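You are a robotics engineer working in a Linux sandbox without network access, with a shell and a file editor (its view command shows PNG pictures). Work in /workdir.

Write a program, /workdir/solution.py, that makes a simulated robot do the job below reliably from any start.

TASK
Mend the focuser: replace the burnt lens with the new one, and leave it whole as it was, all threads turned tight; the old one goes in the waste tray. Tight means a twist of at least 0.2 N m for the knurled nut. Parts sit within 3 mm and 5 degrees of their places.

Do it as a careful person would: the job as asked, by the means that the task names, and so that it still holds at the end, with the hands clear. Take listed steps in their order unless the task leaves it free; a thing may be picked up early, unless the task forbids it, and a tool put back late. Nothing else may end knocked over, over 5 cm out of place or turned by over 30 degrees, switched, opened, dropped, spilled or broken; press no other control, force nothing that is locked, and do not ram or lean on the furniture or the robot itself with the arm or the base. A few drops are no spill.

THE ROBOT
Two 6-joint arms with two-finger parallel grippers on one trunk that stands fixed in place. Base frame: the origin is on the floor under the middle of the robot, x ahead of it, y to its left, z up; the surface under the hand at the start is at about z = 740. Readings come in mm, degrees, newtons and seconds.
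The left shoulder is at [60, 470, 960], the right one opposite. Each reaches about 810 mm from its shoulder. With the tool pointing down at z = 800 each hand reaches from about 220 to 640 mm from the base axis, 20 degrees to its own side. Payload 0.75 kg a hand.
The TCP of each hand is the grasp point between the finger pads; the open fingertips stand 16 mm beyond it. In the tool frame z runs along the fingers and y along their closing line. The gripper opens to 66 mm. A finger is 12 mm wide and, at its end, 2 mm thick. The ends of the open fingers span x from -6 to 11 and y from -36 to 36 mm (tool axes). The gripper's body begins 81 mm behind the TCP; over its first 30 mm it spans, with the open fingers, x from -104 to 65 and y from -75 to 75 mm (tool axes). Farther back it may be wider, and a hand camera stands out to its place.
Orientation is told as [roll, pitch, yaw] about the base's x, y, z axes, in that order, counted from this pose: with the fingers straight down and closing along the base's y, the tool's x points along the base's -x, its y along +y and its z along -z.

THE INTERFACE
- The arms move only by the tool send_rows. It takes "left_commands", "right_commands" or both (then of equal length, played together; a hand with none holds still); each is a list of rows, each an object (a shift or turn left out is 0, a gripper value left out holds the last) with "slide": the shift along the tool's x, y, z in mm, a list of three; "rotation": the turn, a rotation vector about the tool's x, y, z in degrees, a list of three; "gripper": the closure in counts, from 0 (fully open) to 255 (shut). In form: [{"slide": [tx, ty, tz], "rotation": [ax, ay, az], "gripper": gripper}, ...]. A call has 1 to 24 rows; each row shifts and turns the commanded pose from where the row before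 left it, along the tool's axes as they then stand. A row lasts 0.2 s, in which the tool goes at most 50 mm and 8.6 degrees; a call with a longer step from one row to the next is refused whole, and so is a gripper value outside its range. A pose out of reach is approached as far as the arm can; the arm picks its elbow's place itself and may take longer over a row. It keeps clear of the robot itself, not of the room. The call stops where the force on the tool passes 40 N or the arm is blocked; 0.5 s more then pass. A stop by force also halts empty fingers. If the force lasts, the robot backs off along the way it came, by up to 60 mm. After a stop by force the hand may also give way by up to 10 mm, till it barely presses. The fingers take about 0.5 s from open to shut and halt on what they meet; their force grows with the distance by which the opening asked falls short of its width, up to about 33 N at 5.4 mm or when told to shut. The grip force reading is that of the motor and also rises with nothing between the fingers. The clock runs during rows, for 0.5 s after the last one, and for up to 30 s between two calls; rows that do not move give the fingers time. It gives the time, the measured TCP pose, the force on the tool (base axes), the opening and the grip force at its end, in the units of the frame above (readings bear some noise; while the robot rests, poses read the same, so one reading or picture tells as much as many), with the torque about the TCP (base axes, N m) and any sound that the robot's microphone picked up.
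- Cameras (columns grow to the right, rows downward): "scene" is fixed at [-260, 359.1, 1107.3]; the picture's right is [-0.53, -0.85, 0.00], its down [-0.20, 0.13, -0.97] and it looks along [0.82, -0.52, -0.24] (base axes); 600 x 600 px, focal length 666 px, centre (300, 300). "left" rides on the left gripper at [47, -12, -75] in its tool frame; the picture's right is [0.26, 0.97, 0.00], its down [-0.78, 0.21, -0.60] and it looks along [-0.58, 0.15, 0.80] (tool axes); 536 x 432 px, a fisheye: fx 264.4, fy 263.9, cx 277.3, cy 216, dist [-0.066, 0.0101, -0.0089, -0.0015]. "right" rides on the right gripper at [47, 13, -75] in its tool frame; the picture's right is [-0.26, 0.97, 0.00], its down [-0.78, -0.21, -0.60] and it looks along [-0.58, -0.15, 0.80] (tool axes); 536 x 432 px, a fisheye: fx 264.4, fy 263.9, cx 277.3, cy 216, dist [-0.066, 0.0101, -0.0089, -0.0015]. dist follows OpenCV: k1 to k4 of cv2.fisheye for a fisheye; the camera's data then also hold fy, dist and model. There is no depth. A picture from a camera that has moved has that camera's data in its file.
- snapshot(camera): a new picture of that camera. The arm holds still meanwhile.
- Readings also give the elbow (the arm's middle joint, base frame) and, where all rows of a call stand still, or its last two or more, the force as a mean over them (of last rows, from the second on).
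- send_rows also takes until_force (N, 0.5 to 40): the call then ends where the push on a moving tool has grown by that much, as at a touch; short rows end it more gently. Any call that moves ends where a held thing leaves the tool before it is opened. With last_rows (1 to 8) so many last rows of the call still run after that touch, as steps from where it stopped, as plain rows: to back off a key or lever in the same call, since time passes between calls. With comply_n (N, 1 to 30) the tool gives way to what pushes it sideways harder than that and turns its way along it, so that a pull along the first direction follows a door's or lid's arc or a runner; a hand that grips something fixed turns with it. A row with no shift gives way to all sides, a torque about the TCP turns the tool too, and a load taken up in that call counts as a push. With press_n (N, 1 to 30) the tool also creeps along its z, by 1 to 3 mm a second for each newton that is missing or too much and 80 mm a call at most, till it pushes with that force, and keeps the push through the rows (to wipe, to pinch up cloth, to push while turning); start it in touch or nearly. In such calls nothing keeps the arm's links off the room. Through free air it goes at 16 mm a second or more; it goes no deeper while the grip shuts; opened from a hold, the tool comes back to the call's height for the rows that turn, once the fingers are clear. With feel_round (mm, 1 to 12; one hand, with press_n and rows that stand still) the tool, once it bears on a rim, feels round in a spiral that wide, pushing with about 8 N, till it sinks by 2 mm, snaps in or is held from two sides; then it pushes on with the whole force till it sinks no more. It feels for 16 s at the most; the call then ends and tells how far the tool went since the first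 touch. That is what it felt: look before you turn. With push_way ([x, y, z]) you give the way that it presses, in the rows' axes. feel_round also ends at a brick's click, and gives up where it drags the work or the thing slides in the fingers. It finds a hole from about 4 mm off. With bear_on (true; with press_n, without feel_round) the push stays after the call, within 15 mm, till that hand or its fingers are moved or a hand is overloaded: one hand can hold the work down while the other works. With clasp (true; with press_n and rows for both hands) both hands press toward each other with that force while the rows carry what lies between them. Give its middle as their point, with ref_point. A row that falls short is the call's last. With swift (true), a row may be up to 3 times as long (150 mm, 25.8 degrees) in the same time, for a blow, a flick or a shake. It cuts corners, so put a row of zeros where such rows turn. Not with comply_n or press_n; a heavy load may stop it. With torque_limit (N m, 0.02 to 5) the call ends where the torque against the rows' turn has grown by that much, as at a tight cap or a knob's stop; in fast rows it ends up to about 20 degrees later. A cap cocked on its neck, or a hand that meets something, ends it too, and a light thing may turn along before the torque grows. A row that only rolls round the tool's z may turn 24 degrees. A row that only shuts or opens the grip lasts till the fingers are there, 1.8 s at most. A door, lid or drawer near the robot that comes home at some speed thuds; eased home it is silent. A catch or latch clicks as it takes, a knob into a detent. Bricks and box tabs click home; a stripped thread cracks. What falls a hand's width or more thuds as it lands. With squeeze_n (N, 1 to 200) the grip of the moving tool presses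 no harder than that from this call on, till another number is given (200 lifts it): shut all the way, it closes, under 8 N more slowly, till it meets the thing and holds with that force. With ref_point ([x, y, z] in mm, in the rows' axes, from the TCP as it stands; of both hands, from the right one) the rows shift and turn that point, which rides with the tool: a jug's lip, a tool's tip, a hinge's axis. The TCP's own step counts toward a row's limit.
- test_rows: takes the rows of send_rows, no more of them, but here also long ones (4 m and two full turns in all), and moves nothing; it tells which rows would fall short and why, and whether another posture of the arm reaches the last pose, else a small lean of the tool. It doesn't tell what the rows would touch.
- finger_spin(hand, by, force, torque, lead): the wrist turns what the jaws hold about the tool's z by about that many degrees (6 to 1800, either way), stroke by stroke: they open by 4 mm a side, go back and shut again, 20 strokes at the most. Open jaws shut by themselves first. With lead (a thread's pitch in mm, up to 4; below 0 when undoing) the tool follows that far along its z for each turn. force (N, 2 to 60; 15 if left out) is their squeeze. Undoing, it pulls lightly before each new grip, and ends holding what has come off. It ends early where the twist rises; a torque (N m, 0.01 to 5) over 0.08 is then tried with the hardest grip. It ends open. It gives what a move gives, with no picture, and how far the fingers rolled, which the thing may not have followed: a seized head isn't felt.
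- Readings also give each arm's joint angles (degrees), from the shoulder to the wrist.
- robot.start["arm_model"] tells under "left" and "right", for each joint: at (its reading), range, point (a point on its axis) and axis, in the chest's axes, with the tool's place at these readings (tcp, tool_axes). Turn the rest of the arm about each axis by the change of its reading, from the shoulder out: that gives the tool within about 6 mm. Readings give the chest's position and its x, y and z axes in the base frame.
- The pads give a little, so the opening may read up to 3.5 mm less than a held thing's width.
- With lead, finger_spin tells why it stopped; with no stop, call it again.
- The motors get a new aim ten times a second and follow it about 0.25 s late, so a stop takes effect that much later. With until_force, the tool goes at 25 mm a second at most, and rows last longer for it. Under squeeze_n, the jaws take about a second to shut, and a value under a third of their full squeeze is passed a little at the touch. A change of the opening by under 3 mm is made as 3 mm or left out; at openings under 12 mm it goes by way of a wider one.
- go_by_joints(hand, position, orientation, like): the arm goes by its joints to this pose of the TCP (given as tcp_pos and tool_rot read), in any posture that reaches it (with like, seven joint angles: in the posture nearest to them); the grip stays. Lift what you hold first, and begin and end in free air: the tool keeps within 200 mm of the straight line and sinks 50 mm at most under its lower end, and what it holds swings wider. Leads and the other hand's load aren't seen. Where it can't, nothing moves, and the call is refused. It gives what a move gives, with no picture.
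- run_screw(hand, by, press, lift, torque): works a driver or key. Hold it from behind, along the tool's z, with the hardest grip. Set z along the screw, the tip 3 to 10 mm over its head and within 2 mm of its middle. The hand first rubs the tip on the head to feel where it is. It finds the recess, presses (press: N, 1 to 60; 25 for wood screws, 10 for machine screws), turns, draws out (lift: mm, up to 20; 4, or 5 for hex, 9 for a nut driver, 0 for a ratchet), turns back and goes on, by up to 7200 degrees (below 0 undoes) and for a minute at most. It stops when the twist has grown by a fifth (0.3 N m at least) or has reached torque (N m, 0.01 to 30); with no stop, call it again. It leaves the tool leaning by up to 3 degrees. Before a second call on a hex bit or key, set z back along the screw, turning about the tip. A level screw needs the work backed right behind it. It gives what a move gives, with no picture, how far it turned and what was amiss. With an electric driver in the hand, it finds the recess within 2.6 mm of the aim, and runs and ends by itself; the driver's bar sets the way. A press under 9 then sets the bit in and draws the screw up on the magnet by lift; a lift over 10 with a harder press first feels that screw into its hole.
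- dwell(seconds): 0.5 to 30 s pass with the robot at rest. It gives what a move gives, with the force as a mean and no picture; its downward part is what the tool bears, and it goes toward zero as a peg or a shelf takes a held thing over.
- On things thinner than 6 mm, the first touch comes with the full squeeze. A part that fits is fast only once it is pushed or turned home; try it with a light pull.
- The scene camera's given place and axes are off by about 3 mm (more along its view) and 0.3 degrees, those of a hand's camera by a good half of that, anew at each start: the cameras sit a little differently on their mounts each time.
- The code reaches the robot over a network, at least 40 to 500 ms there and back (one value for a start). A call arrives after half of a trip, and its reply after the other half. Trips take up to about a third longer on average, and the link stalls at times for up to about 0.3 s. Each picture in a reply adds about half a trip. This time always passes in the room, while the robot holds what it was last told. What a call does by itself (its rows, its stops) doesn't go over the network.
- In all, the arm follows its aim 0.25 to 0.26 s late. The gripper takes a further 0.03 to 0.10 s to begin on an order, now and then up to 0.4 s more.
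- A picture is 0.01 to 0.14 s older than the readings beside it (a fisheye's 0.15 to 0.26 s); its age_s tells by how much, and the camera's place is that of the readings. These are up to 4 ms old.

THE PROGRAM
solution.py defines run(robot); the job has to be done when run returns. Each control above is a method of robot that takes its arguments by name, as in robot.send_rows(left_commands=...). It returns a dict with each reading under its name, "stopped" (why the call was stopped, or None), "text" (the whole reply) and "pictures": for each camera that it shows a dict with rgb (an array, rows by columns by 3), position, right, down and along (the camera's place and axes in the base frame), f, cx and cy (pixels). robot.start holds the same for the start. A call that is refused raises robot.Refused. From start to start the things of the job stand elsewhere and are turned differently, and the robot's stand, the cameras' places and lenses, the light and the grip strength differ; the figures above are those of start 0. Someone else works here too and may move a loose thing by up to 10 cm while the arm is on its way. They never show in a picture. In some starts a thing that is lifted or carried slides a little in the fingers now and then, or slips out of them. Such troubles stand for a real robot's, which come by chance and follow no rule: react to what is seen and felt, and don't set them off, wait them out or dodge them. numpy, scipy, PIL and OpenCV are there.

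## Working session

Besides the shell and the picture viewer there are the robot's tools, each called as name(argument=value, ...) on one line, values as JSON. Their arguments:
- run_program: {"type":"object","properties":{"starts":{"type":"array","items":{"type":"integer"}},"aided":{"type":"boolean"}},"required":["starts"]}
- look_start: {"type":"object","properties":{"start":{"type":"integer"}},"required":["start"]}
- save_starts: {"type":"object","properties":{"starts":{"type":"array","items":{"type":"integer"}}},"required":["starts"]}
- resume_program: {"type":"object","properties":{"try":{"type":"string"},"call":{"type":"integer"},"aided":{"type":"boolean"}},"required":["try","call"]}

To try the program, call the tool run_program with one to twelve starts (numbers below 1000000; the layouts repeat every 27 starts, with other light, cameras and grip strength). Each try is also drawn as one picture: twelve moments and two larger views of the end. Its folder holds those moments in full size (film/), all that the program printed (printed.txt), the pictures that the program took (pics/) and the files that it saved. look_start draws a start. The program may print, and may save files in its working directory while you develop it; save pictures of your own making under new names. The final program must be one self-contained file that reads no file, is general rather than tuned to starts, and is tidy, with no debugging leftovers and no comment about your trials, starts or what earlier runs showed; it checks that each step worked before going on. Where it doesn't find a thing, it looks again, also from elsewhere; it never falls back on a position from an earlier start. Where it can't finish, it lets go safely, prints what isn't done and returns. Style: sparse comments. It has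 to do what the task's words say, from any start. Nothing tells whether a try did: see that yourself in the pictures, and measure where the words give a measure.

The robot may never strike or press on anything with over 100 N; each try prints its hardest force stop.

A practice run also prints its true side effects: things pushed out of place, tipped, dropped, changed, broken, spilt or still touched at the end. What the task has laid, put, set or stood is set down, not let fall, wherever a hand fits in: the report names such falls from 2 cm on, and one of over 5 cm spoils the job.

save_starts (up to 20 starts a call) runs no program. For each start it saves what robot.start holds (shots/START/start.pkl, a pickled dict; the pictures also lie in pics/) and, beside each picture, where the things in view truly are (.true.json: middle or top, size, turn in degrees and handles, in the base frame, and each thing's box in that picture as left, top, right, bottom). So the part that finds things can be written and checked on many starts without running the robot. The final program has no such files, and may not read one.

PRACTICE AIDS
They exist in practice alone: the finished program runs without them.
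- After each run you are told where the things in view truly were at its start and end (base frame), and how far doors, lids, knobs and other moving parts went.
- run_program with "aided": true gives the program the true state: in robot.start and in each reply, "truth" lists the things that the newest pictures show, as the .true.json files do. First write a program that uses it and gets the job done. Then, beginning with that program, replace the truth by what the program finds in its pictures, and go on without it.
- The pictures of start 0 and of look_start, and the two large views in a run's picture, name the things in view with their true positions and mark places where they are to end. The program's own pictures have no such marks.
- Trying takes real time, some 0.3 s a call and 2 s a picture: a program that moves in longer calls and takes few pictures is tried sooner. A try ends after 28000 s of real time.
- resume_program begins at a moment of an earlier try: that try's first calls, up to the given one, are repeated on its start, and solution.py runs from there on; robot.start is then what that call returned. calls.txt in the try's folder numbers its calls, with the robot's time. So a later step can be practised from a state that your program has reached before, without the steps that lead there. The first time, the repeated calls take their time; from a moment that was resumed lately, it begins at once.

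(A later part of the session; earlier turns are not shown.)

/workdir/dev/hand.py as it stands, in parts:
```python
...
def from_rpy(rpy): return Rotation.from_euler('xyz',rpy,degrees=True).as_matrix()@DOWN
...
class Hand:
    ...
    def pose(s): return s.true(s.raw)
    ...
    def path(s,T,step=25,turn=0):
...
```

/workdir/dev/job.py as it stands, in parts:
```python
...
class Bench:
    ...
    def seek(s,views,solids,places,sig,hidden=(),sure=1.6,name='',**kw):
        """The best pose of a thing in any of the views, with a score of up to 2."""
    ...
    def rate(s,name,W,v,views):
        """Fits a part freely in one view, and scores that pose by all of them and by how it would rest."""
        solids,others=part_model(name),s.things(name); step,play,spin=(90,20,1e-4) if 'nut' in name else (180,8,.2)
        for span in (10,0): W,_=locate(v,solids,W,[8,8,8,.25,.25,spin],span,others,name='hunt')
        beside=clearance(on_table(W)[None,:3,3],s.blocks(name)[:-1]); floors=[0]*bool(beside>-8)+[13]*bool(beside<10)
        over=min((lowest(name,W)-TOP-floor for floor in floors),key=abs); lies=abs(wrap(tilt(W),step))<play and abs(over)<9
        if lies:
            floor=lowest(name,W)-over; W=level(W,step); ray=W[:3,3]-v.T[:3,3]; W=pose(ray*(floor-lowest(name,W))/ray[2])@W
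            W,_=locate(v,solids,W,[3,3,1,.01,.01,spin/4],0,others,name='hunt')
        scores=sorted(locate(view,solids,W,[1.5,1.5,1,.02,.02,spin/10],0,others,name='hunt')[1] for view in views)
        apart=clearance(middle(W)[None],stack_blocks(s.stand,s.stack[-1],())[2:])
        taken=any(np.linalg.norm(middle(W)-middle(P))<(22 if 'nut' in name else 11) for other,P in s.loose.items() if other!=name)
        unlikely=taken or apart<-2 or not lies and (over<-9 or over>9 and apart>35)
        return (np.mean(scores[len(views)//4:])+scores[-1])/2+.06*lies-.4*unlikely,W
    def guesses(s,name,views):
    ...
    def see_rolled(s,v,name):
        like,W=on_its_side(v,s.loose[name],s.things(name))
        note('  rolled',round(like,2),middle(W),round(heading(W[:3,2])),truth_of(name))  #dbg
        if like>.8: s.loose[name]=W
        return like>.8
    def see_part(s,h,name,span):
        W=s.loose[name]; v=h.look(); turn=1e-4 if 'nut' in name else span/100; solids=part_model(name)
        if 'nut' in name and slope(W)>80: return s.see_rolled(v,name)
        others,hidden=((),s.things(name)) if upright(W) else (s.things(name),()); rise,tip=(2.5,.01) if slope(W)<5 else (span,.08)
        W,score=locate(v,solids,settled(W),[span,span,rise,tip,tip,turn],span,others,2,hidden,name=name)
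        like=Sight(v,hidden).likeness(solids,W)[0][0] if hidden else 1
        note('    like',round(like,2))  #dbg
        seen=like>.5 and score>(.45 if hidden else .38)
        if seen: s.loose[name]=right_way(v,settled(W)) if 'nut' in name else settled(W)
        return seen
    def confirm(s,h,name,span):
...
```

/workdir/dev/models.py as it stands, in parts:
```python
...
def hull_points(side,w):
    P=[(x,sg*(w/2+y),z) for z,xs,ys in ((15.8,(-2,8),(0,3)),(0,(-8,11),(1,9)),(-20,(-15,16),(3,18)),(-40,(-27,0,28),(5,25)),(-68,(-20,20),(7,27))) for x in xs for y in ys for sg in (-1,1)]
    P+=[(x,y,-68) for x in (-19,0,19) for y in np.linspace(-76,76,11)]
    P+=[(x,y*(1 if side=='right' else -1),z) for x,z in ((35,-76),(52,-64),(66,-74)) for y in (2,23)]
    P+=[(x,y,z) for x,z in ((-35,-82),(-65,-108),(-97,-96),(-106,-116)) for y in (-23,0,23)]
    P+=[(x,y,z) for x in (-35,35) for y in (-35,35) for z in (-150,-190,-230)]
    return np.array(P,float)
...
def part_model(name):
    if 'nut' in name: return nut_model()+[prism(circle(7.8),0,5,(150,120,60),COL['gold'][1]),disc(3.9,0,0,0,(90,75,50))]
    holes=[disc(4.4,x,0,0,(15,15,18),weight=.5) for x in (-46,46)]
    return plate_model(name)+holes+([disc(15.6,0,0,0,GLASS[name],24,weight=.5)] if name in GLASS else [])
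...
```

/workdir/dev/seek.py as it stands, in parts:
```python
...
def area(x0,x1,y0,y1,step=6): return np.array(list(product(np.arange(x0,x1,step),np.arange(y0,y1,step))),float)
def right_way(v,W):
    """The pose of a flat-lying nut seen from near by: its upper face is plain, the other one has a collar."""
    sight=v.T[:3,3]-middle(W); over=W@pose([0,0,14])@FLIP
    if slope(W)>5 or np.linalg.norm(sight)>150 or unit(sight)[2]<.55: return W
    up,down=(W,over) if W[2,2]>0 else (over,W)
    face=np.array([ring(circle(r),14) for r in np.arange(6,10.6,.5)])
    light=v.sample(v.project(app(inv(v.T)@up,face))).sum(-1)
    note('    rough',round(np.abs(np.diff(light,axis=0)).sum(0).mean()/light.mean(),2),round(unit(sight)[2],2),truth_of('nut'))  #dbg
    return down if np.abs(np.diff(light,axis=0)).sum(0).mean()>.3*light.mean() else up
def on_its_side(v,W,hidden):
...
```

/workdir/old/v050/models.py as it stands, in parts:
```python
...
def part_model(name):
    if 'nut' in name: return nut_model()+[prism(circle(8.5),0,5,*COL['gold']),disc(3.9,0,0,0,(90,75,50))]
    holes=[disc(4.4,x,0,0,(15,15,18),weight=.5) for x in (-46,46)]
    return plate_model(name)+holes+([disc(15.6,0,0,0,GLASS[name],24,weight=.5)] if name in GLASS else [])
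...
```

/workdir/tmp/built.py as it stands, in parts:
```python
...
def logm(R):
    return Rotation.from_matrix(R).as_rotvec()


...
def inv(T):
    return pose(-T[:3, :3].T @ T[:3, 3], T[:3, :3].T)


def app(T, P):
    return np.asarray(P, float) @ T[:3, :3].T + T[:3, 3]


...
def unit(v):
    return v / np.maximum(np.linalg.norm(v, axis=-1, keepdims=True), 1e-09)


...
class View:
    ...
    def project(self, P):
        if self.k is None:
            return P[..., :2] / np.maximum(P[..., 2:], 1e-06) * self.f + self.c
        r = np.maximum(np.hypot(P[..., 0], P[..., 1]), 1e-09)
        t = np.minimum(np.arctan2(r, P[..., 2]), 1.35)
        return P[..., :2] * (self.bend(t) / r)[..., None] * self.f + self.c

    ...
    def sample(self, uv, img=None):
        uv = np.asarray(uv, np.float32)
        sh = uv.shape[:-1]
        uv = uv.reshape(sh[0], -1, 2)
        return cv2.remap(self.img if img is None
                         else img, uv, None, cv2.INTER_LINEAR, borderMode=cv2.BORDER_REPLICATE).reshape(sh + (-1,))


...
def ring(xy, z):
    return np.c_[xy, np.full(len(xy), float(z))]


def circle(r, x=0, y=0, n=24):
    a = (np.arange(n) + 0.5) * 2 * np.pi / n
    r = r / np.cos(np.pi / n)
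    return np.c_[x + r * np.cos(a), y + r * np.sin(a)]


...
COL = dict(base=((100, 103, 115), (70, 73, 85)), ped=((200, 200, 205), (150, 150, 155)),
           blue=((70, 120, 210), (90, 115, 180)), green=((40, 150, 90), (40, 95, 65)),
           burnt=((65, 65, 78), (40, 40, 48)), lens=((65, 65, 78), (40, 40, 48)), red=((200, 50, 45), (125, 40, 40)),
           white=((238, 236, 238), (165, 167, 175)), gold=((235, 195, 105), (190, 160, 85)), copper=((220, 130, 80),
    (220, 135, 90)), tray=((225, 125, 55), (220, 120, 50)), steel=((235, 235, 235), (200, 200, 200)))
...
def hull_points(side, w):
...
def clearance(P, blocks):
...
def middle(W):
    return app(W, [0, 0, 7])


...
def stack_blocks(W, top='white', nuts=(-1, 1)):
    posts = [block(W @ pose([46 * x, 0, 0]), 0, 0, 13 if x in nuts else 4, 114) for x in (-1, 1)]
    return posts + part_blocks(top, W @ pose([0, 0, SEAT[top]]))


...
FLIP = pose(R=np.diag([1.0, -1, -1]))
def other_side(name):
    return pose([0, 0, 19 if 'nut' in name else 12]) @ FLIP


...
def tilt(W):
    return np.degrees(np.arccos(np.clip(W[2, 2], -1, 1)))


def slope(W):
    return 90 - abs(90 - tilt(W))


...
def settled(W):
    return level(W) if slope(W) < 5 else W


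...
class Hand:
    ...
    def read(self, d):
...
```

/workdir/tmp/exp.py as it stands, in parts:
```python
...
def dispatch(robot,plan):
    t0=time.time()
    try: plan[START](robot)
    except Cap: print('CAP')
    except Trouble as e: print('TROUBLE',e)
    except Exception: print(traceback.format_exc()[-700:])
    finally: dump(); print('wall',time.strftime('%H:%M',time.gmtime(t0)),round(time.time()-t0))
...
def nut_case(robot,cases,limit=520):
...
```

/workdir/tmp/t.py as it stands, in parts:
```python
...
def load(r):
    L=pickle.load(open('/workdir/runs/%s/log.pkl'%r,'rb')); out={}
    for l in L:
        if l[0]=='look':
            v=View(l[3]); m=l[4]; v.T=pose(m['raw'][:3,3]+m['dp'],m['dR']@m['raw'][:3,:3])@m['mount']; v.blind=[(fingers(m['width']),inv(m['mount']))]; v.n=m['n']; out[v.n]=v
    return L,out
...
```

```bash
cd /workdir; for n in 18; do echo "== $n"; awk '/CASE/{f=1} f' runs/056_start$n/notes.txt | grep -vE "see hunt|on posts|like|see held|hunt nut 1 $" | cut -c1-150 | sed -n '8,30p'; done; for n in 12 10 20; do echo "== $n"; awk '/rough 0.[3-9]/{f=1} f' runs/056_start$n/notes.txt | grep -vE "see hunt|on posts|like|see held|hunt nut 1 $" | cut -c1-150 | head -22; done
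```

```text
== 18
207/36 picked nut 1 [-0.92 -0.05 -1.46] 23.1
229/41 hunt nut 1 0.66 593,-367,760 t0 | 0.64 410,-237,752 t90 | 0.63 407,-234,752 t89 | 0.62 406,-234,752 t89 | 0.62 408,-234,752 t90
232/42 hunted nut 1 0.63 [ 593.99 -367.02  760.03] 0 0 [([406.0, -240.0, 752.0], -142.0, 90), ([482.0, -121.0, 847.0], -40.0, 0)]
235/43 spot nut 1 [ 435. -225.] 33 seen 1.0 taken 0.11
237/44 spot nut 1 [ 300. -105.] 57 seen 1.0 taken 0.0
241/45     see nut 1 0.57 [ 603.55 -373.55  752.79] 10.9 tilt [-0.01  0.  ] moved [ 9.56 -6.53 -0.24]
243/46     see nut 1 0.47 [ 600.99 -374.61  749.32] 10.9 tilt [0.01 0.04] moved [-2.57 -1.06 -3.47]
243/46     rough 0.42 0.93 [([406.0, -240.0, 752.0], -142.0, 90), ([482.0, -121.0, 847.0], -40.0, 0)]
243/46 TROUBLE the knurled nut cannot be gripped where it lies
253/49 hunt nut 1 -0.09 626,-584,771 t81 | -0.10 621,-587,772 t40 | -0.11 541,-582,771 t93 | -0.14 622,-584,771 t38 | -0.14 535,-576,764 t53
255/50 hunt nut 1 -0.00 535,-582,766 t125 | -0.09 621,-587,772 t39 | -0.10 624,-582,768 t93 | -0.11 625,-583,771 t81 | -0.12 542,-586,774 t88
257/51 hunt nut 1 0.07 538,-585,766 t122 | -0.05 620,-592,774 t48 | -0.12 524,-586,773 t86 | -0.12 618,-590,772 t86 | -0.15 619,-589,771 t39
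259/52 hunt nut 1 0.10 552,-589,752 t90 | 0.07 538,-585,766 t122 | 0.05 547,-586,758 t46 | 0.02 565,-590,772 t41 | -0.01 564,-586,770 t45
261/53 hunt nut 1 0.10 550,-586,752 t89 | 0.08 525,-584,767 t122 | 0.07 549,-586,752 t90 | 0.07 549,-585,752 t90 | 0.00 563,-581,773 t90
263/54 hunt nut 1 0.13 544,-583,752 t89 | 0.10 542,-584,752 t90 | 0.08 542,-583,752 t89 | 0.06 543,-582,752 t90 | -0.01 557,-582,776 t46
263/54 TROUBLE the knurled nut cannot be found
272/57 hunt nut 1 -0.04 532,-577,764 t53 | -0.08 622,-587,771 t40 | -0.10 542,-586,774 t88 | -0.13 623,-582,768 t91 | -0.16 620,-587,769 t4
274/58 hunt nut 1 -0.04 623,-581,769 t90 | -0.07 622,-586,772 t40 | -0.11 625,-582,770 t82 | -0.12 541,-585,774 t86 | -0.13 620,-586,769 t4
276/59 hunt nut 1 0.08 544,-585,766 t122 | -0.11 619,-589,771 t39 | -0.12 524,-586,773 t86 | -0.13 621,-586,770 t88 | -0.16 617,-590,771 t86
278/60 hunt nut 1 0.52 611,-373,766 t40 | 0.52 612,-375,769 t32 | 0.51 612,-371,767 t30 | 0.51 609,-373,769 t24 | 0.50 606,-375,765 t89
281/61 hunted nut 1 0.59 [ 605.16 -374.81  759.68] 0 137 [([406.0, -240.0, 752.0], -142.0, 90), ([482.0, -121.0, 847.0], -40.0, 0)]
284/62 spot nut 1 [ 300. -105.] 57 seen 1.0 taken 0.0
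288/63     see nut 1 0.55 [ 604.87 -374.76  752.88] 9.9 tilt [-0.02  0.  ] moved [-0.3   0.05  0.21]
== 12
204/42     rough 0.63 0.92 [([385.0, -297.0, 747.0], 8.0, 180), ([418.0, -183.0, 847.0], -27.0, 0)]
207/43 spot nut 1 [ 375. -285.] 30 seen 0.71 taken 0.0
211/44     see nut 1 0.43 [ 389.37 -302.51  751.76] -152.3 tilt [-0.    0.05] moved [ 3.97 -3.18  2.79]
213/45     see nut 1 0.51 [ 389.   -300.42  756.34] -152.3 tilt [-0.05 -0.03] moved [-0.37  2.1   4.58]
213/45     rough 0.33 0.97 [([385.0, -297.0, 747.0], 8.0, 180), ([418.0, -183.0, 847.0], -27.0, 0)]
214/45    ! ['stopped in row 3 (right hand): the force on the tool passed its limit at 42 N (the readings are from after the']
215/45    ! ['stopped in row 2 (right hand): the force on the tool passed its limit at 45 N (the readings are from after the']
216/45    ! ['stopped in row 3 (right hand): the force on the tool passed its limit at 42 N (the readings are from after the']
216/45     lower 26.8 [-2.43 -0.57 -5.1 ] [-2.04 -1.56 -2.43] [1.9 0.5 2.9]
217/45 missed nut 1 [ -1.03  -0.47 -32.36] 39.9
222/46     see nut 1 0.55 [ 389.43 -301.02  757.36] -152.7 tilt [-0.01 -0.07] moved [ 0.43 -0.61  1.02]
224/47     see nut 1 0.53 [ 388.99 -300.38  757.45] -152.7 tilt [-0.01 -0.02] moved [-0.45  0.64  0.09]
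224/47     rough 0.34 0.98 [([385.0, -297.0, 747.0], 8.0, 180), ([418.0, -183.0, 847.0], -27.0, 0)]
225/47    ! ['stopped in row 4 (right hand): the force on the tool passed its limit at 46 N (the readings are from after the']
227/47    ! ['stopped in row 2 (right hand): the force on the tool passed its limit at 57 N (the readings are from after the']
228/47    ! ['stopped in row 3 (right hand): the force on the tool passed its limit at 44 N (the readings are from after the']
228/47     lower 24.5 [-2.07  0.71 -5.2 ] [-2.01 -2.32 -3.14] [2.1 2.  2.2]
230/47 missed nut 1 [ -0.97   1.11 -30.45] 39.9
235/48     see nut 1 0.54 [ 389.4  -300.47  757.46] -152.7 tilt [ 0.03 -0.06] moved [ 0.41 -0.09  0.01]
237/49     see nut 1 0.5 [ 389.41 -300.3   757.48] -152.7 tilt [-0.02 -0.03] moved [0.01 0.17 0.02]
237/49     rough 0.33 0.97 [([385.0, -297.0, 747.0], 8.0, 180), ([418.0, -183.0, 847.0], -27.0, 0)]
238/49    ! ['stopped in row 3 (right hand): the force on the tool passed its limit at 47 N (the readings are from after the']
== 10
198/44     rough 0.51 0.92 [([378.0, -179.0, 747.0], -139.0, 180), ([445.0, -289.0, 847.0], -153.0, 0)]
201/45 spot nut 1 [ 390. -180.] 41 seen 0.66 taken 0.01
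205/46     see nut 1 0.56 [ 380.19 -182.68  750.14] -137.7 tilt [-0.05 -0.05] moved [-1.48 -5.46  2.4 ]
207/47     see nut 1 0.46 [ 379.86 -182.47  753.13] -137.7 tilt [-0.05  0.03] moved [-0.33  0.2   2.98]
207/47     rough 0.27 0.96 [([378.0, -179.0, 747.0], -139.0, 180), ([445.0, -289.0, 847.0], -153.0, 0)]
212/48     see nut 1 0.89 [ 382.48 -177.38  736.15] 42.0 tilt [-0.02 -0.  ] moved [ 2.62  5.09 -2.97]
214/49     see nut 1 0.8 [ 381.6  -177.05  733.72] 42.0 tilt [-0.13 -0.04] moved [-0.88  0.33 -2.43]
214/49     rough 0.49 0.92 [([378.0, -179.0, 747.0], -139.0, 180), ([445.0, -289.0, 847.0], -153.0, 0)]
217/50 spot nut 1 [ 390. -180.] 41 seen 0.66 taken 0.03
221/51     see nut 1 0.47 [ 380.18 -183.03  749.93] -137.7 tilt [-0.07  0.02] moved [-1.43 -5.98  2.21]
223/52     see nut 1 0.46 [ 380.   -182.7   753.22] -137.7 tilt [-0.04 -0.01] moved [-0.17  0.32  3.28]
223/52     rough 0.25 0.97 [([378.0, -179.0, 747.0], -139.0, 180), ([445.0, -289.0, 847.0], -153.0, 0)]
228/53     see nut 1 0.86 [ 382.43 -177.41  735.79] 41.9 tilt [-0.01 -0.01] moved [ 2.43  5.29 -3.42]
230/54     see nut 1 0.85 [ 381.22 -177.38  733.92] 41.9 tilt [-0.14 -0.06] moved [-1.21  0.03 -1.87]
230/54     rough 0.52 0.92 [([378.0, -179.0, 747.0], -139.0, 180), ([445.0, -289.0, 847.0], -153.0, 0)]
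233/55 spot nut 1 [ 390. -180.] 41 seen 0.68 taken 0.04
235/56 spot nut 1 [ 480. -405.] 9 seen 1.0 taken 0.0
239/57     see nut 1 0.46 [ 380.36 -182.88  750.34] -137.7 tilt [-0.05 -0.01] moved [-0.86 -5.5   2.42]
241/58     see nut 1 0.53 [ 379.9  -182.2   753.02] -137.7 tilt [-0.04  0.02] moved [-0.46  0.68  2.68]
241/58     rough 0.25 0.96 [([378.0, -179.0, 747.0], -139.0, 180), ([445.0, -289.0, 847.0], -153.0, 0)]
246/59     see nut 1 0.86 [ 382.72 -177.39  735.5 ] 42.0 tilt [-0.01 -0.02] moved [ 2.82  4.8  -3.52]
248/60     see nut 1 0.85 [ 381.41 -177.11  733.72] 42.0 tilt [-0.06 -0.03] moved [-1.31  0.29 -1.78]
== 20
187/39     rough 0.62 0.92 []
190/40 spot nut 1 [ 405. -330.] 22 seen 0.72 taken 0.0
194/41     see nut 1 0.32 [ 410.57 -347.21  750.94] -160.6 tilt [0.05 0.05] moved [-0.21 -0.92  3.29]
201/44 hunt nut 1 1.03 409,-346,746 t0 | 0.99 409,-344,746 t0 | 0.97 409,-345,746 t0 | 0.75 404,-344,756 t31 | 0.72 409,-345,755 t39
203/45 hunted nut 1 1.04 [ 409.18 -346.67  746.96] 0 0 []
206/46     see nut 1 0.88 [ 410.04 -346.22  736.02] 19.5 tilt [0.   0.01] moved [ 0.85  0.45 -3.94]
208/47     see nut 1 0.83 [ 410.78 -346.26  733.47] 19.5 tilt [-0.01 -0.02] moved [ 0.74 -0.04 -2.55]
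208/47     rough 0.65 0.92 []
211/48 spot nut 1 [ 405. -330.] 22 seen 0.71 taken 0.0
215/49     see nut 1 0.26 [ 409.88 -347.06  748.34] -160.6 tilt [-0.02 -0.  ] moved [-0.9  -0.8   0.87]
222/52 hunt nut 1 1.01 408,-346,746 t0 | 0.98 409,-344,746 t0 | 0.98 409,-345,746 t0 | 0.76 407,-342,753 t39 | 0.74 405,-343,755 t32
224/53 hunted nut 1 1.03 [ 409.07 -344.51  746.99] 0 0 []
227/54     see nut 1 0.86 [ 409.77 -346.07  736.22] 19.8 tilt [-0.01  0.01] moved [ 0.7  -1.56 -3.77]
229/55     see nut 1 0.85 [ 410.78 -346.18  733.67] 19.8 tilt [-0.05  0.  ] moved [ 1.01 -0.12 -2.55]
229/55     rough 0.63 0.93 []
232/56 spot nut 1 [ 405. -330.] 22 seen 0.72 taken 0.0
236/57     see nut 1 0.32 [ 410.76 -347.33  751.54] -160.6 tilt [0.06 0.05] moved [-0.02 -1.15  3.87]
243/60 hunt nut 1 1.04 408,-346,746 t0 | 0.98 409,-344,746 t0 | 0.91 409,-345,746 t0 | 0.80 405,-346,754 t33 | 0.78 404,-344,754 t31
245/61 hunted nut 1 1.01 [ 408.84 -344.8   746.99] 0 0 []
248/62     see nut 1 0.86 [ 409.91 -346.27  735.89] 19.7 tilt [-0.02  0.  ] moved [ 1.07 -1.48 -4.1 ]
250/63     see nut 1 0.83 [ 410.76 -346.22  733.77] 19.7 tilt [-0.02  0.  ] moved [ 0.85  0.06 -2.12]
250/63     rough 0.69 0.92 []
```

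```bash
cd /workdir/tmp; cat > t6.py <<'E'
import sys,time;sys.path[:0]=['/workdir/dev']
from job import *
L=pickle.load(open('/workdir/runs/056_start12/log.pkl','rb')); S=pose([377,-162,740],rz(-27)); k=0
for l in L:
    if l[0]=='rows' and l[2]['stopped']:
        d=l[2]; T=pose(d['right_tcp_pos'],from_rpy(d['right_tool_rot'])); P=app(T,hull_points('right',d['right_width']))
        print(I(T[:3,3]),'wrist',I(app(T,[0,0,-200])),'x',T[:3,0].round(2),'elbow',I(d['right_elbow']),'low',I(P[:,2].min()),'stack',round(clearance(P,stack_blocks(S))),I(d['right_joint angles']),d['right_wrist_force'],d['text'].split('\n')[0][:200] if not k else ''); k+=1
        if k>3: break
E
python3 t6.py; ls ../runs/056_start12/film | head -20; grep -n "stopped" ../runs/056_start12/calls.txt | head -3; sed -n '214,216p' ../runs/056_start12/calls.txt | cut -c1-150
```

```text
[ 400 -289  787] wrist [ 473 -175  934] x [-0.35 -0.65  0.68] elbow [ 276 -315 1112] low 773 stack 12 [ 36  49   0  77 -14  94 -21] [0.8, 0.4, 4.0] clock: 451.7
[ 399 -288  786] wrist [ 474 -177  934] x [-0.35 -0.66  0.67] elbow [ 277 -317 1112] low 771 stack 12 [ 35  49   0  77 -14  94 -21] [0.8, 0.3, 3.8] 
[ 398 -289  788] wrist [ 473 -176  935] x [-0.37 -0.64  0.68] elbow [ 276 -316 1112] low 774 stack 13 [ 36  49   0  77 -14  94 -20] [1.9, 0.5, 2.9] 
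[ 398 -290  787] wrist [ 473 -176  933] x [-0.35 -0.64  0.68] elbow [ 277 -316 1111] low 773 stack 12 [ 35  49   0  77 -14  94 -21] [1.3, 0.1, 4.9] 
00_0s.png
01_23s.png
02_63s.png
03_89s.png
04_115s.png
05_163s.png
06_205s.png
07_290s.png
08_366s.png
09_452s.png
10_624s.png
11_692s.png
214 451.7 s send_rows
215 453.3 s send_rows
216 455.1 s send_rows
```

View /workdir/runs/056_start12/film.png

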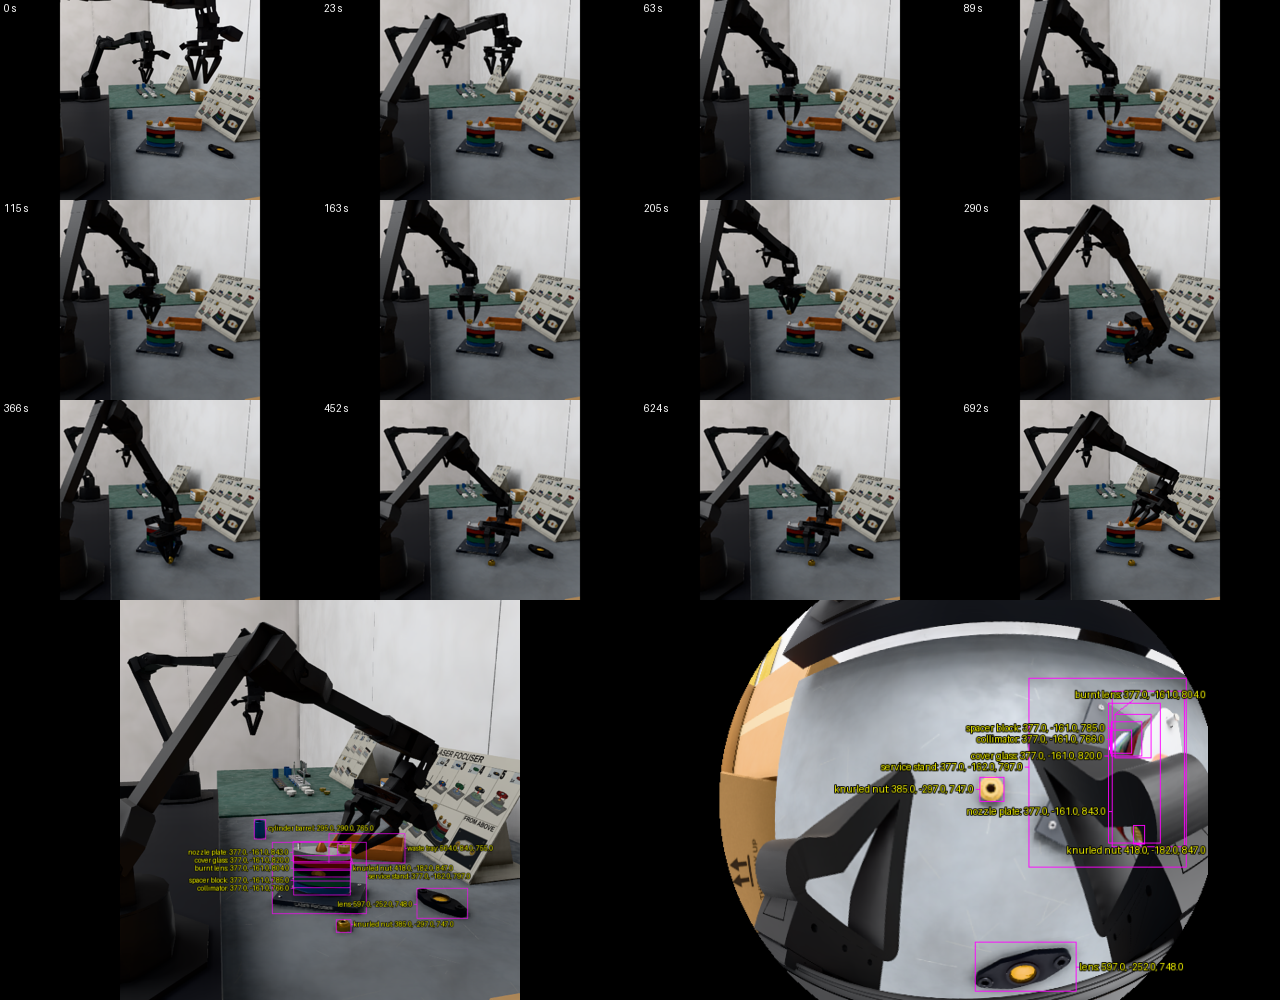

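```bash
cd /workdir/tmp; cat > t6.py <<'E'
import sys,time;sys.path[:0]=['/workdir/dev']
from job import *
L=pickle.load(open('/workdir/runs/056_start12/log.pkl','rb')); S=pose([377,-162,740],rz(-27))
m=[l[4] for l in L if l[0]=='look' and l[1]=='right'][44]; print(m['dp'],np.degrees(logm(m['dR'])))
d=[l[2] for l in L if l[0]=='rows' and l[2]['stopped']][0]
T=pose(np.array(d['right_tcp_pos'])+m['dp'],m['dR']@from_rpy(d['right_tool_rot']))
print('nut top in tool axes',I(app(inv(T)@S,[[46,0,114],[58,0,114],[46,-12,114],[0,-24,100],[0,0,119]])))
for z in (-68,-85,-100,-111): print(z,round(clearance(app(T,[(x,y,z) for x in (-19,0,19) for y in np.linspace(-76,76,11)]),stack_blocks(S))))
H=hull_points('right',40); c=[clearance(app(T,p)[None],stack_blocks(S)) for p in H]; print(H[np.argsort(c)[:4]],np.sort(c)[:4])
E
python3 t6.py
```

```text
[0.   0.   0.88] [ 1.7  -0.2   1.63]
nut top in tool axes [[ -34   38 -115]
 [ -34   26 -116]
 [ -25   38 -107]
 [ -26   83  -86]
 [ -32   84 -117]]
-68 17
-85 5
-100 9
-111 5
[[ -65.    23.  -108. ]
 [ -35.    23.   -82. ]
 [ -19.    76.   -68. ]
 [ -19.    60.8  -68. ]] [ 9.89 12.39 16.57 17.07]
```

```bash
cd /workdir; grep -n "(-35,35)" dev/models.py; python3 - <<'E'
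def edit(p,*pairs):
    t=open(p).read()
    for a,b in pairs:
        assert t.count(a)==1,(a,t.count(a)); t=t.replace(a,b)
    open(p,'w').write(t)
edit('dev/models.py',("for y in (-35,35) for z in (-150,-190,-230)","for y in (-35,35) for z in (-110,-150,-190,-230)"),("(150,120,60),COL['gold'][1])","*COL['gold'])"))
edit('dev/seek.py',("""    \"\"\"The pose of a flat-lying nut seen from near by: its upper face is plain, the other one has a collar.\"\"\"
    sight=v.T[:3,3]-middle(W); over=W@pose([0,0,14])@FLIP
    if slope(W)>5 or np.linalg.norm(sight)>150 or unit(sight)[2]<.55: return W
    up,down=(W,over) if W[2,2]>0 else (over,W)
    face=np.array([ring(circle(r),14) for r in np.arange(6,10.6,.5)])
    light=v.sample(v.project(app(inv(v.T)@up,face))).sum(-1)
""","""    \"\"\"Tells whether a nut, fitted as if upright, shows the face with the collar. None where it is too far to tell.\"\"\"
    sight=v.T[:3,3]-middle(W)
    if slope(W)>5 or np.linalg.norm(sight)>150 or unit(sight)[2]<.55: return None
    face=np.array([ring(circle(r),14) for r in np.arange(6,10.6,.5)])
    light=v.sample(v.project(app(inv(v.T)@W,face))).sum(-1)
"""),("def right_way(v,W):","def shows_collar(v,W):"),
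("    return down if np.abs(np.diff(light,axis=0)).sum(0).mean()>.3*light.mean() else up","    return np.abs(np.diff(light,axis=0)).sum(0).mean()>.3*light.mean()"))
edit('dev/job.py',
("""        if 'nut' in name and slope(W)>80: return s.see_rolled(v,name)
""","""        if 'nut' in name and slope(W)>80: return s.see_rolled(v,name)
        over='nut' in name and tilt(W)>175
        if over: W=W@other_side(name)
"""),
("""        if seen: s.loose[name]=right_way(v,settled(W)) if 'nut' in name else settled(W)
""","""        collar=shows_collar(v,W) if 'nut' in name else None
        if seen: s.loose[name]=settled(W)@other_side(name) if (over if collar is None else collar) else settled(W)
"""),
("+.06*lies-.4*unlikely,W","+.06*lies-.4*unlikely-.3*taken,W"))
E
grep -n "def see_part" -A14 dev/job.py
cat > solution.py <<'E'
import sys;sys.path[:0]=['/workdir/dev','/workdir/tmp']
from exp import *
plan={n:(lambda r:nut_case(r,['over'])) for n in (6,12,20,10)}
plan.update({n:(lambda r:nut_case(r,['side'],330)) for n in (18,)})
def run(robot): dispatch(robot,plan)
E
python3 tools/build.py tmp/built.py | grep -v unread
```

```text
70:    P+=[(x,y,z) for x in (-35,35) for y in (-35,35) for z in (-150,-190,-230)]
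300:    def see_part(s,h,name,span):
301-        W=s.loose[name]; v=h.look(); turn=1e-4 if 'nut' in name else span/100; solids=part_model(name)
302-        if 'nut' in name and slope(W)>80: return s.see_rolled(v,name)
303-        over='nut' in name and tilt(W)>175
304-        if over: W=W@other_side(name)
305-        others,hidden=((),s.things(name)) if upright(W) else (s.things(name),()); rise,tip=(2.5,.01) if slope(W)<5 else (span,.08)
306-        W,score=locate(v,solids,settled(W),[span,span,rise,tip,tip,turn],span,others,2,hidden,name=name)
307-        like=Sight(v,hidden).likeness(solids,W)[0][0] if hidden else 1
308-        note('    like',round(like,2))  #dbg
309-        seen=like>.5 and score>(.45 if hidden else .38)
310-        collar=shows_collar(v,W) if 'nut' in name else None
311-        if seen: s.loose[name]=settled(W)@other_side(name) if (over if collar is None else collar) else settled(W)
312-        return seen
313-    def confirm(s,h,name,span):
314-        """Finds a part anew. Tells whether it lies about as was thought."""
unused: []
2380 lines
```

run_program(starts=[6,12,20,10,18], aided=true)

```text
start 6: the program ran to its end; ended at 536 s after 296 calls; force stops 0; side effects: none; picture: runs/057_start6/film.png
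truly, at the start (base frame, mm): service stand middle [529.0, -147.0, 797.0], turned -133.0 degrees; collimator middle [529.0, -147.0, 766.0], turned -133.0 degrees; spacer block middle [529.0, -147.0, 785.0], turned -133.0 degrees; lens middle [514.0, -348.0, 748.0], turned -88.0 degrees; cover glass middle [529.0, -147.0, 820.0], turned -133.0 degrees; nozzle plate middle [529.0, -147.0, 843.0], turned -133.0 degrees; knurled nut middle [561.0, -114.0, 847.0], turned -133.0 degrees; knurled nut middle [498.0, -181.0, 847.0], turned -133.0 degrees; burnt lens middle [529.0, -147.0, 804.0], turned -133.0 degrees; waste tray top [510.0, 180.0, 744.0], turned -90.0 degrees; cylinder barrel middle [245.0, 240.0, 765.0], turned -81.0 degrees; waste tray middle [510.0, 180.0, 755.0], turned -90.0 degrees
truly, at the end (base frame, mm): service stand middle [472.0, -178.0, 797.0], turned -133.0 degrees; collimator middle [472.0, -177.0, 766.0], turned -133.0 degrees; spacer block middle [472.0, -177.0, 785.0], turned -133.0 degrees; lens middle [514.0, -348.0, 748.0], turned -88.0 degrees; cover glass middle [472.0, -177.0, 820.0], turned -133.0 degrees; nozzle plate middle [472.0, -177.0, 843.0], turned -133.0 degrees; knurled nut middle [370.0, -100.0, 747.0], turned 63.0 degrees; burnt lens middle [472.0, -177.0, 804.0], turned -133.0 degrees; waste tray top [510.0, 180.0, 744.0], turned -90.0 degrees; waste tray middle [510.0, 180.0, 755.0], turned -90.0 degrees; cylinder barrel middle [245.0, 240.0, 765.0], turned -81.0 degrees; leaflet middle [770.0, -168.0, 873.0], turned -88.0 degrees
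staged 371,-94,752 y-128 t90 440,-211,847 y-133 t0 90
upside down fell 368,-87,747 y-169 t180 440,-211,847 y-133 t0 -> now 346,-84,747 y65 t0 440,-211,847 y-133 t0 thinks [350 -92 747] 0 129 s
   fetched 348,-85,775 y66 t0 440,-211,847 y-133 t0 520
wall 10:02 860

start 12: the program ran to its end; ended at 329 s after 170 calls; force stops 0; side effects: none; picture: runs/057_start12/film.png
truly, at the start (base frame, mm): service stand middle [377.0, -162.0, 797.0], turned -27.0 degrees; collimator middle [377.0, -162.0, 766.0], turned -27.0 degrees; spacer block middle [377.0, -162.0, 785.0], turned -27.0 degrees; lens middle [597.0, -252.0, 748.0], turned -70.0 degrees; cover glass middle [377.0, -162.0, 820.0], turned -27.0 degrees; nozzle plate middle [377.0, -162.0, 843.0], turned -27.0 degrees; knurled nut middle [336.0, -141.0, 847.0], turned -27.0 degrees; knurled nut middle [418.0, -183.0, 847.0], turned -27.0 degrees; burnt lens middle [377.0, -162.0, 804.0], turned -27.0 degrees; waste tray top [564.0, 84.0, 744.0], turned 154.0 degrees; waste tray middle [564.0, 84.0, 755.0], turned 154.0 degrees; cylinder barrel middle [295.0, 290.0, 765.0], turned -81.0 degrees
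truly, at the end (base frame, mm): service stand middle [377.0, -162.0, 797.0], turned -27.0 degrees; collimator middle [377.0, -162.0, 766.0], turned -27.0 degrees; spacer block middle [377.0, -162.0, 785.0], turned -27.0 degrees; lens middle [597.0, -252.0, 748.0], turned -70.0 degrees; cover glass middle [377.0, -162.0, 820.0], turned -27.0 degrees; nozzle plate middle [377.0, -162.0, 843.0], turned -27.0 degrees; knurled nut middle [373.0, -283.0, 747.0], turned -176.0 degrees; knurled nut middle [418.0, -183.0, 847.0], turned -27.0 degrees; burnt lens middle [377.0, -162.0, 804.0], turned -27.0 degrees; cylinder barrel middle [295.0, 290.0, 765.0], turned -81.0 degrees
case over failed: the knurled nut could not be picked up
wall 10:02 429

start 20: the program ran to its end; ended at 491 s after 266 calls; force stops 0; side effects: none; picture: runs/057_start20/film.png
truly, at the start (base frame, mm): service stand middle [403.0, -197.0, 797.0], turned -30.0 degrees; collimator middle [403.0, -197.0, 766.0], turned -30.0 degrees; spacer block middle [403.0, -197.0, 785.0], turned -30.0 degrees; lens middle [606.0, -332.0, 748.0], turned -74.0 degrees; cover glass middle [403.0, -197.0, 820.0], turned -30.0 degrees; nozzle plate middle [403.0, -197.0, 843.0], turned -30.0 degrees; knurled nut middle [363.0, -174.0, 847.0], turned -30.0 degrees; knurled nut middle [443.0, -220.0, 847.0], turned -30.0 degrees; burnt lens middle [403.0, -197.0, 804.0], turned -30.0 degrees; waste tray top [510.0, 180.0, 744.0], turned -90.0 degrees; cylinder barrel middle [245.0, 240.0, 765.0], turned -81.0 degrees; waste tray middle [510.0, 180.0, 755.0], turned -90.0 degrees
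truly, at the end (base frame, mm): service stand middle [402.0, -197.0, 797.0], turned -29.0 degrees; collimator middle [402.0, -197.0, 766.0], turned -29.0 degrees; spacer block middle [402.0, -197.0, 785.0], turned -29.0 degrees; lens middle [606.0, -332.0, 748.0], turned -74.0 degrees; cover glass middle [402.0, -197.0, 820.0], turned -29.0 degrees; nozzle plate middle [402.0, -197.0, 843.0], turned -29.0 degrees; knurled nut middle [403.0, -329.0, 747.0], turned -108.0 degrees; burnt lens middle [402.0, -197.0, 804.0], turned -29.0 degrees; waste tray top [510.0, 180.0, 744.0], turned -90.0 degrees; cylinder barrel middle [245.0, 240.0, 765.0], turned -81.0 degrees; waste tray middle [510.0, 180.0, 755.0], turned -90.0 degrees
staged 409,-332,752 y21 t90 442,-220,847 y-29 t0 90
upside down fell  -> now 388,-355,747 y-110 t0 442,-220,847 y-29 t0 thinks [ 388 -356  747] 0 118 s
   fetched 393,-353,778 y-111 t1 442,-220,847 y-29 t0 473
wall 10:02 670

start 10: the program ran to its end; ended at 633 s after 321 calls; force stops 0; side effects: none; picture: runs/057_start10/film.png
truly, at the start (base frame, mm): service stand middle [486.0, -269.0, 797.0], turned -153.0 degrees; collimator middle [486.0, -268.0, 766.0], turned -153.0 degrees; spacer block middle [486.0, -268.0, 785.0], turned -153.0 degrees; lens middle [376.0, -443.0, 748.0], turned 44.0 degrees; cover glass middle [486.0, -269.0, 820.0], turned -153.0 degrees; nozzle plate middle [486.0, -269.0, 843.0], turned -153.0 degrees; knurled nut middle [527.0, -248.0, 847.0], turned -153.0 degrees; knurled nut middle [445.0, -290.0, 847.0], turned -153.0 degrees; burnt lens middle [486.0, -268.0, 804.0], turned -153.0 degrees; waste tray top [510.0, 130.0, 744.0], turned -90.0 degrees; cylinder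 barrel middle [245.0, 190.0, 765.0], turned -81.0 degrees; waste tray middle [510.0, 130.0, 755.0], turned -90.0 degrees; leaflet middle [707.0, -231.0, 873.0], turned -92.0 degrees
truly, at the end (base frame, mm): service stand middle [486.0, -268.0, 797.0], turned -153.0 degrees; collimator middle [486.0, -268.0, 766.0], turned -153.0 degrees; spacer block middle [486.0, -268.0, 785.0], turned -153.0 degrees; lens middle [376.0, -443.0, 748.0], turned 44.0 degrees; cover glass middle [486.0, -268.0, 820.0], turned -153.0 degrees; nozzle plate middle [486.0, -268.0, 843.0], turned -153.0 degrees; knurled nut middle [387.0, -183.0, 747.0], turned -23.0 degrees; knurled nut middle [445.0, -289.0, 847.0], turned -153.0 degrees; burnt lens middle [486.0, -268.0, 804.0], turned -153.0 degrees; leaflet middle [707.0, -231.0, 873.0], turned -92.0 degrees; waste tray middle [510.0, 130.0, 755.0], turned -90.0 degrees; cylinder barrel middle [245.0, 190.0, 765.0], turned -81.0 degrees
staged 386,-189,752 y-141 t90 445,-289,847 y-153 t0 90
upside down fell 378,-175,747 y-173 t180 445,-289,847 y-153 t0 -> now 385,-175,747 y-22 t0 445,-289,847 y-153 t0 thinks [ 394 -175  747] 0 177 s
   fetched 385,-175,777 y-22 t0 445,-289,847 y-153 t0 621
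wall 10:02 898

start 18: the program ran to its end; ended at 140 s after 96 calls; force stops 0; side effects: none; picture: runs/057_start18/film.png
truly, at the start (base frame, mm): service stand middle [413.0, 18.0, 797.0], turned -45.0 degrees; collimator middle [413.0, 18.0, 766.0], turned -45.0 degrees; spacer block middle [413.0, 18.0, 785.0], turned -45.0 degrees; lens middle [606.0, -375.0, 748.0], turned -87.0 degrees; cover glass middle [413.0, 18.0, 820.0], turned -45.0 degrees; nozzle plate middle [413.0, 18.0, 843.0], turned -45.0 degrees; knurled nut middle [380.0, 50.0, 847.0], turned -45.0 degrees; knurled nut middle [446.0, -14.0, 847.0], turned -45.0 degrees; burnt lens middle [413.0, 18.0, 804.0], turned -45.0 degrees; waste tray top [510.0, 280.0, 744.0], turned -90.0 degrees; cylinder barrel middle [245.0, 340.0, 765.0], turned -81.0 degrees; waste tray middle [510.0, 280.0, 755.0], turned -90.0 degrees; leaflet middle [739.0, 14.0, 873.0], turned -98.0 degrees
truly, at the end (base frame, mm): service stand middle [448.0, -93.0, 797.0], turned -41.0 degrees; collimator middle [448.0, -93.0, 766.0], turned -41.0 degrees; spacer block middle [448.0, -93.0, 785.0], turned -41.0 degrees; lens middle [606.0, -375.0, 748.0], turned -87.0 degrees; cover glass middle [448.0, -93.0, 820.0], turned -41.0 degrees; nozzle plate middle [448.0, -93.0, 843.0], turned -41.0 degrees; knurled nut middle [413.0, -63.0, 847.0], turned -41.0 degrees; knurled nut middle [483.0, -123.0, 847.0], turned -41.0 degrees; burnt lens middle [448.0, -93.0, 804.0], turned -41.0 degrees; waste tray top [510.0, 280.0, 744.0], turned -90.0 degrees; cylinder barrel middle [245.0, 340.0, 765.0], turned -81.0 degrees; leaflet middle [739.0, 14.0, 873.0], turned -98.0 degrees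; waste tray middle [510.0, 280.0, 755.0], turned -90.0 degrees
TROUBLE the views of the stand do not agree
wall 10:02 236
```

```bash
cd /workdir; cat runs/057_start18/notes.txt | tail -40; cat runs/057_start18/printed.txt | tail -30; wc -l dev/*.py
```

```text
42/13     haul [407.2   14.5  835.57] [12.7 26.7 -2.6] 47.2
43/13     haul [407.5   11.7  834.97] [11.1 25.  -3.1] 47.2
44/13     haul [407.     9.6  835.07] [11.7 25.6 -3.2] 47.2
45/13     haul [406.6    7.7  834.97] [10.1 25.5 -3.5] 47.2
46/13     haul [406.3    5.6  835.07] [ 9.6 27.  -3.5] 47.2
47/13     haul [406.2    3.6  834.97] [ 9.1 25.6 -3.6] 47.2
48/13     haul [406.5    1.9  835.17] [ 9.4 25.2 -4.6] 47.2
49/13     haul [406.5    1.6  835.17] [ 6.  23.7 -5.1] 47.2
50/13     haul [408.2   -6.2  835.07] [ 8.1 25.  -3.7] 47.2
51/13     haul [408.9   -8.   834.87] [ 5.2 24.4 -5.4] 47.2
52/13     haul [410.5  -14.9  835.07] [ 5.7 24.5 -4.3] 47.2
53/13     haul [412.4  -20.1  835.17] [ 3.3 22.8 -4.5] 47.2
54/13     haul [417.2  -29.2  835.17] [ 3.1 22.6 -2.7] 47.2
55/13     haul [421.   -35.1  835.17] [ 1.9 20.  -4.1] 47.2
56/13     haul [423.8  -41.1  834.87] [ 1.1 20.2 -1.4] 47.2
57/13     haul [430.4  -52.6  835.07] [ 5.4 19.9 -3.8] 47.2
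58/13     haul [432.4  -56.8  835.37] [ 3.8 21.1 -4. ] 47.2
59/13     haul [438.1  -64.9  835.17] [ 0.4 17.1 -7.9] 47.2
60/13     haul [441.9  -72.9  835.07] [ 6.2 19.  -5.5] 47.2
61/13     haul [443.6  -77.9  835.07] [ 5.3 21.6 -4.5] 47.2
62/13     haul [447.5  -85.7  834.97] [ 1.9 17.6 -2.3] 47.2
63/13     haul [448.7  -91.4  835.07] [ 5.5 19.7 -5. ] 47.2
63/13 hauled right [ 5.5 19.7 -5. ] 47.2
70/14     see stand 0.9 [448.11 -91.1  744.94] 137.6 tilt [-0.33 -0.32] moved [1.15 0.4  4.94]
70/14 stand at [448.11 -91.1  744.94] 137.6105389108666 goal [448.59 -92.46] 134.8274457250832
74/15     see stand 0.87 [447.62 -91.23 740.65] 139.6 tilt [-0.41 -0.48] moved [-0.5  -0.13 -4.29]
76/16     see stand 0.8 [448.9  -90.22 742.28] 137.5 tilt [-0.86 -0.7 ] moved [1.28 1.01 1.63]
78/17     see stand 0.91 [447.51 -91.1  741.44] 137.5 tilt [-0.9  -0.59] moved [-1.39 -0.89 -0.84]
80/18     see stand 0.75 [446.73 -91.45 741.87] 137.5 tilt [-0.54 -0.66] moved [-0.79 -0.35  0.43]
80/18 calibrated [-4.37 -2.48  3.17  0.06 -0.03] [ -3.44 445.21 -92.99 740.  ] [0. 0.] 138.3 66.4
82/19     see stand 0.91 [447.49 -91.57 740.83] 139.8 tilt [-0.44 -0.43] moved [ 0.77 -0.12 -1.04]
84/20     see stand 0.83 [448.45 -90.06 742.12] 137.8 tilt [-0.84 -0.62] moved [0.96 1.5  1.29]
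86/21     see stand 0.91 [447.37 -91.02 741.84] 137.8 tilt [-0.77 -0.66] moved [-1.08 -0.95 -0.29]
88/22     see stand 0.76 [446.45 -90.75 741.12] 137.6 tilt [-0.69 -0.76] moved [-0.92  0.27 -0.71]
88/22 calibrated [-4.38 -2.47  2.97  0.03 -0.04] [ -3.39 444.86 -93.07 740.  ] [ 0. -0.] 138.3 64.5
90/23     see stand 0.89 [448.05 -91.31 740.84] 140.0 tilt [-0.58 -0.44] moved [ 1.6  -0.56 -0.28]
92/24     see stand 0.79 [448.14 -89.84 742.  ] 138.1 tilt [-0.67 -0.8 ] moved [0.08 1.46 1.15]
94/25     see stand 0.88 [447.42 -90.43 741.37] 137.8 tilt [-0.9  -0.68] moved [-0.72 -0.59 -0.62]
96/26     see stand 0.82 [446.21 -90.52 741.4 ] 138.0 tilt [-0.57 -0.71] moved [-1.21 -0.09  0.03]
96/26 calibrated [-4.42 -2.48  3.11  0.   -0.02] [ -3.28 444.62 -93.01 740.  ] [0. 0.] 138.7 62.0
TROUBLE the views of the stand do not agree
wall 10:02 236
   43 dev/dbg.py
  216 dev/hand.py
  792 dev/job.py
   31 dev/kin.py
   96 dev/models.py
  106 dev/seek.py
  192 dev/vis.py
 1476 total
```

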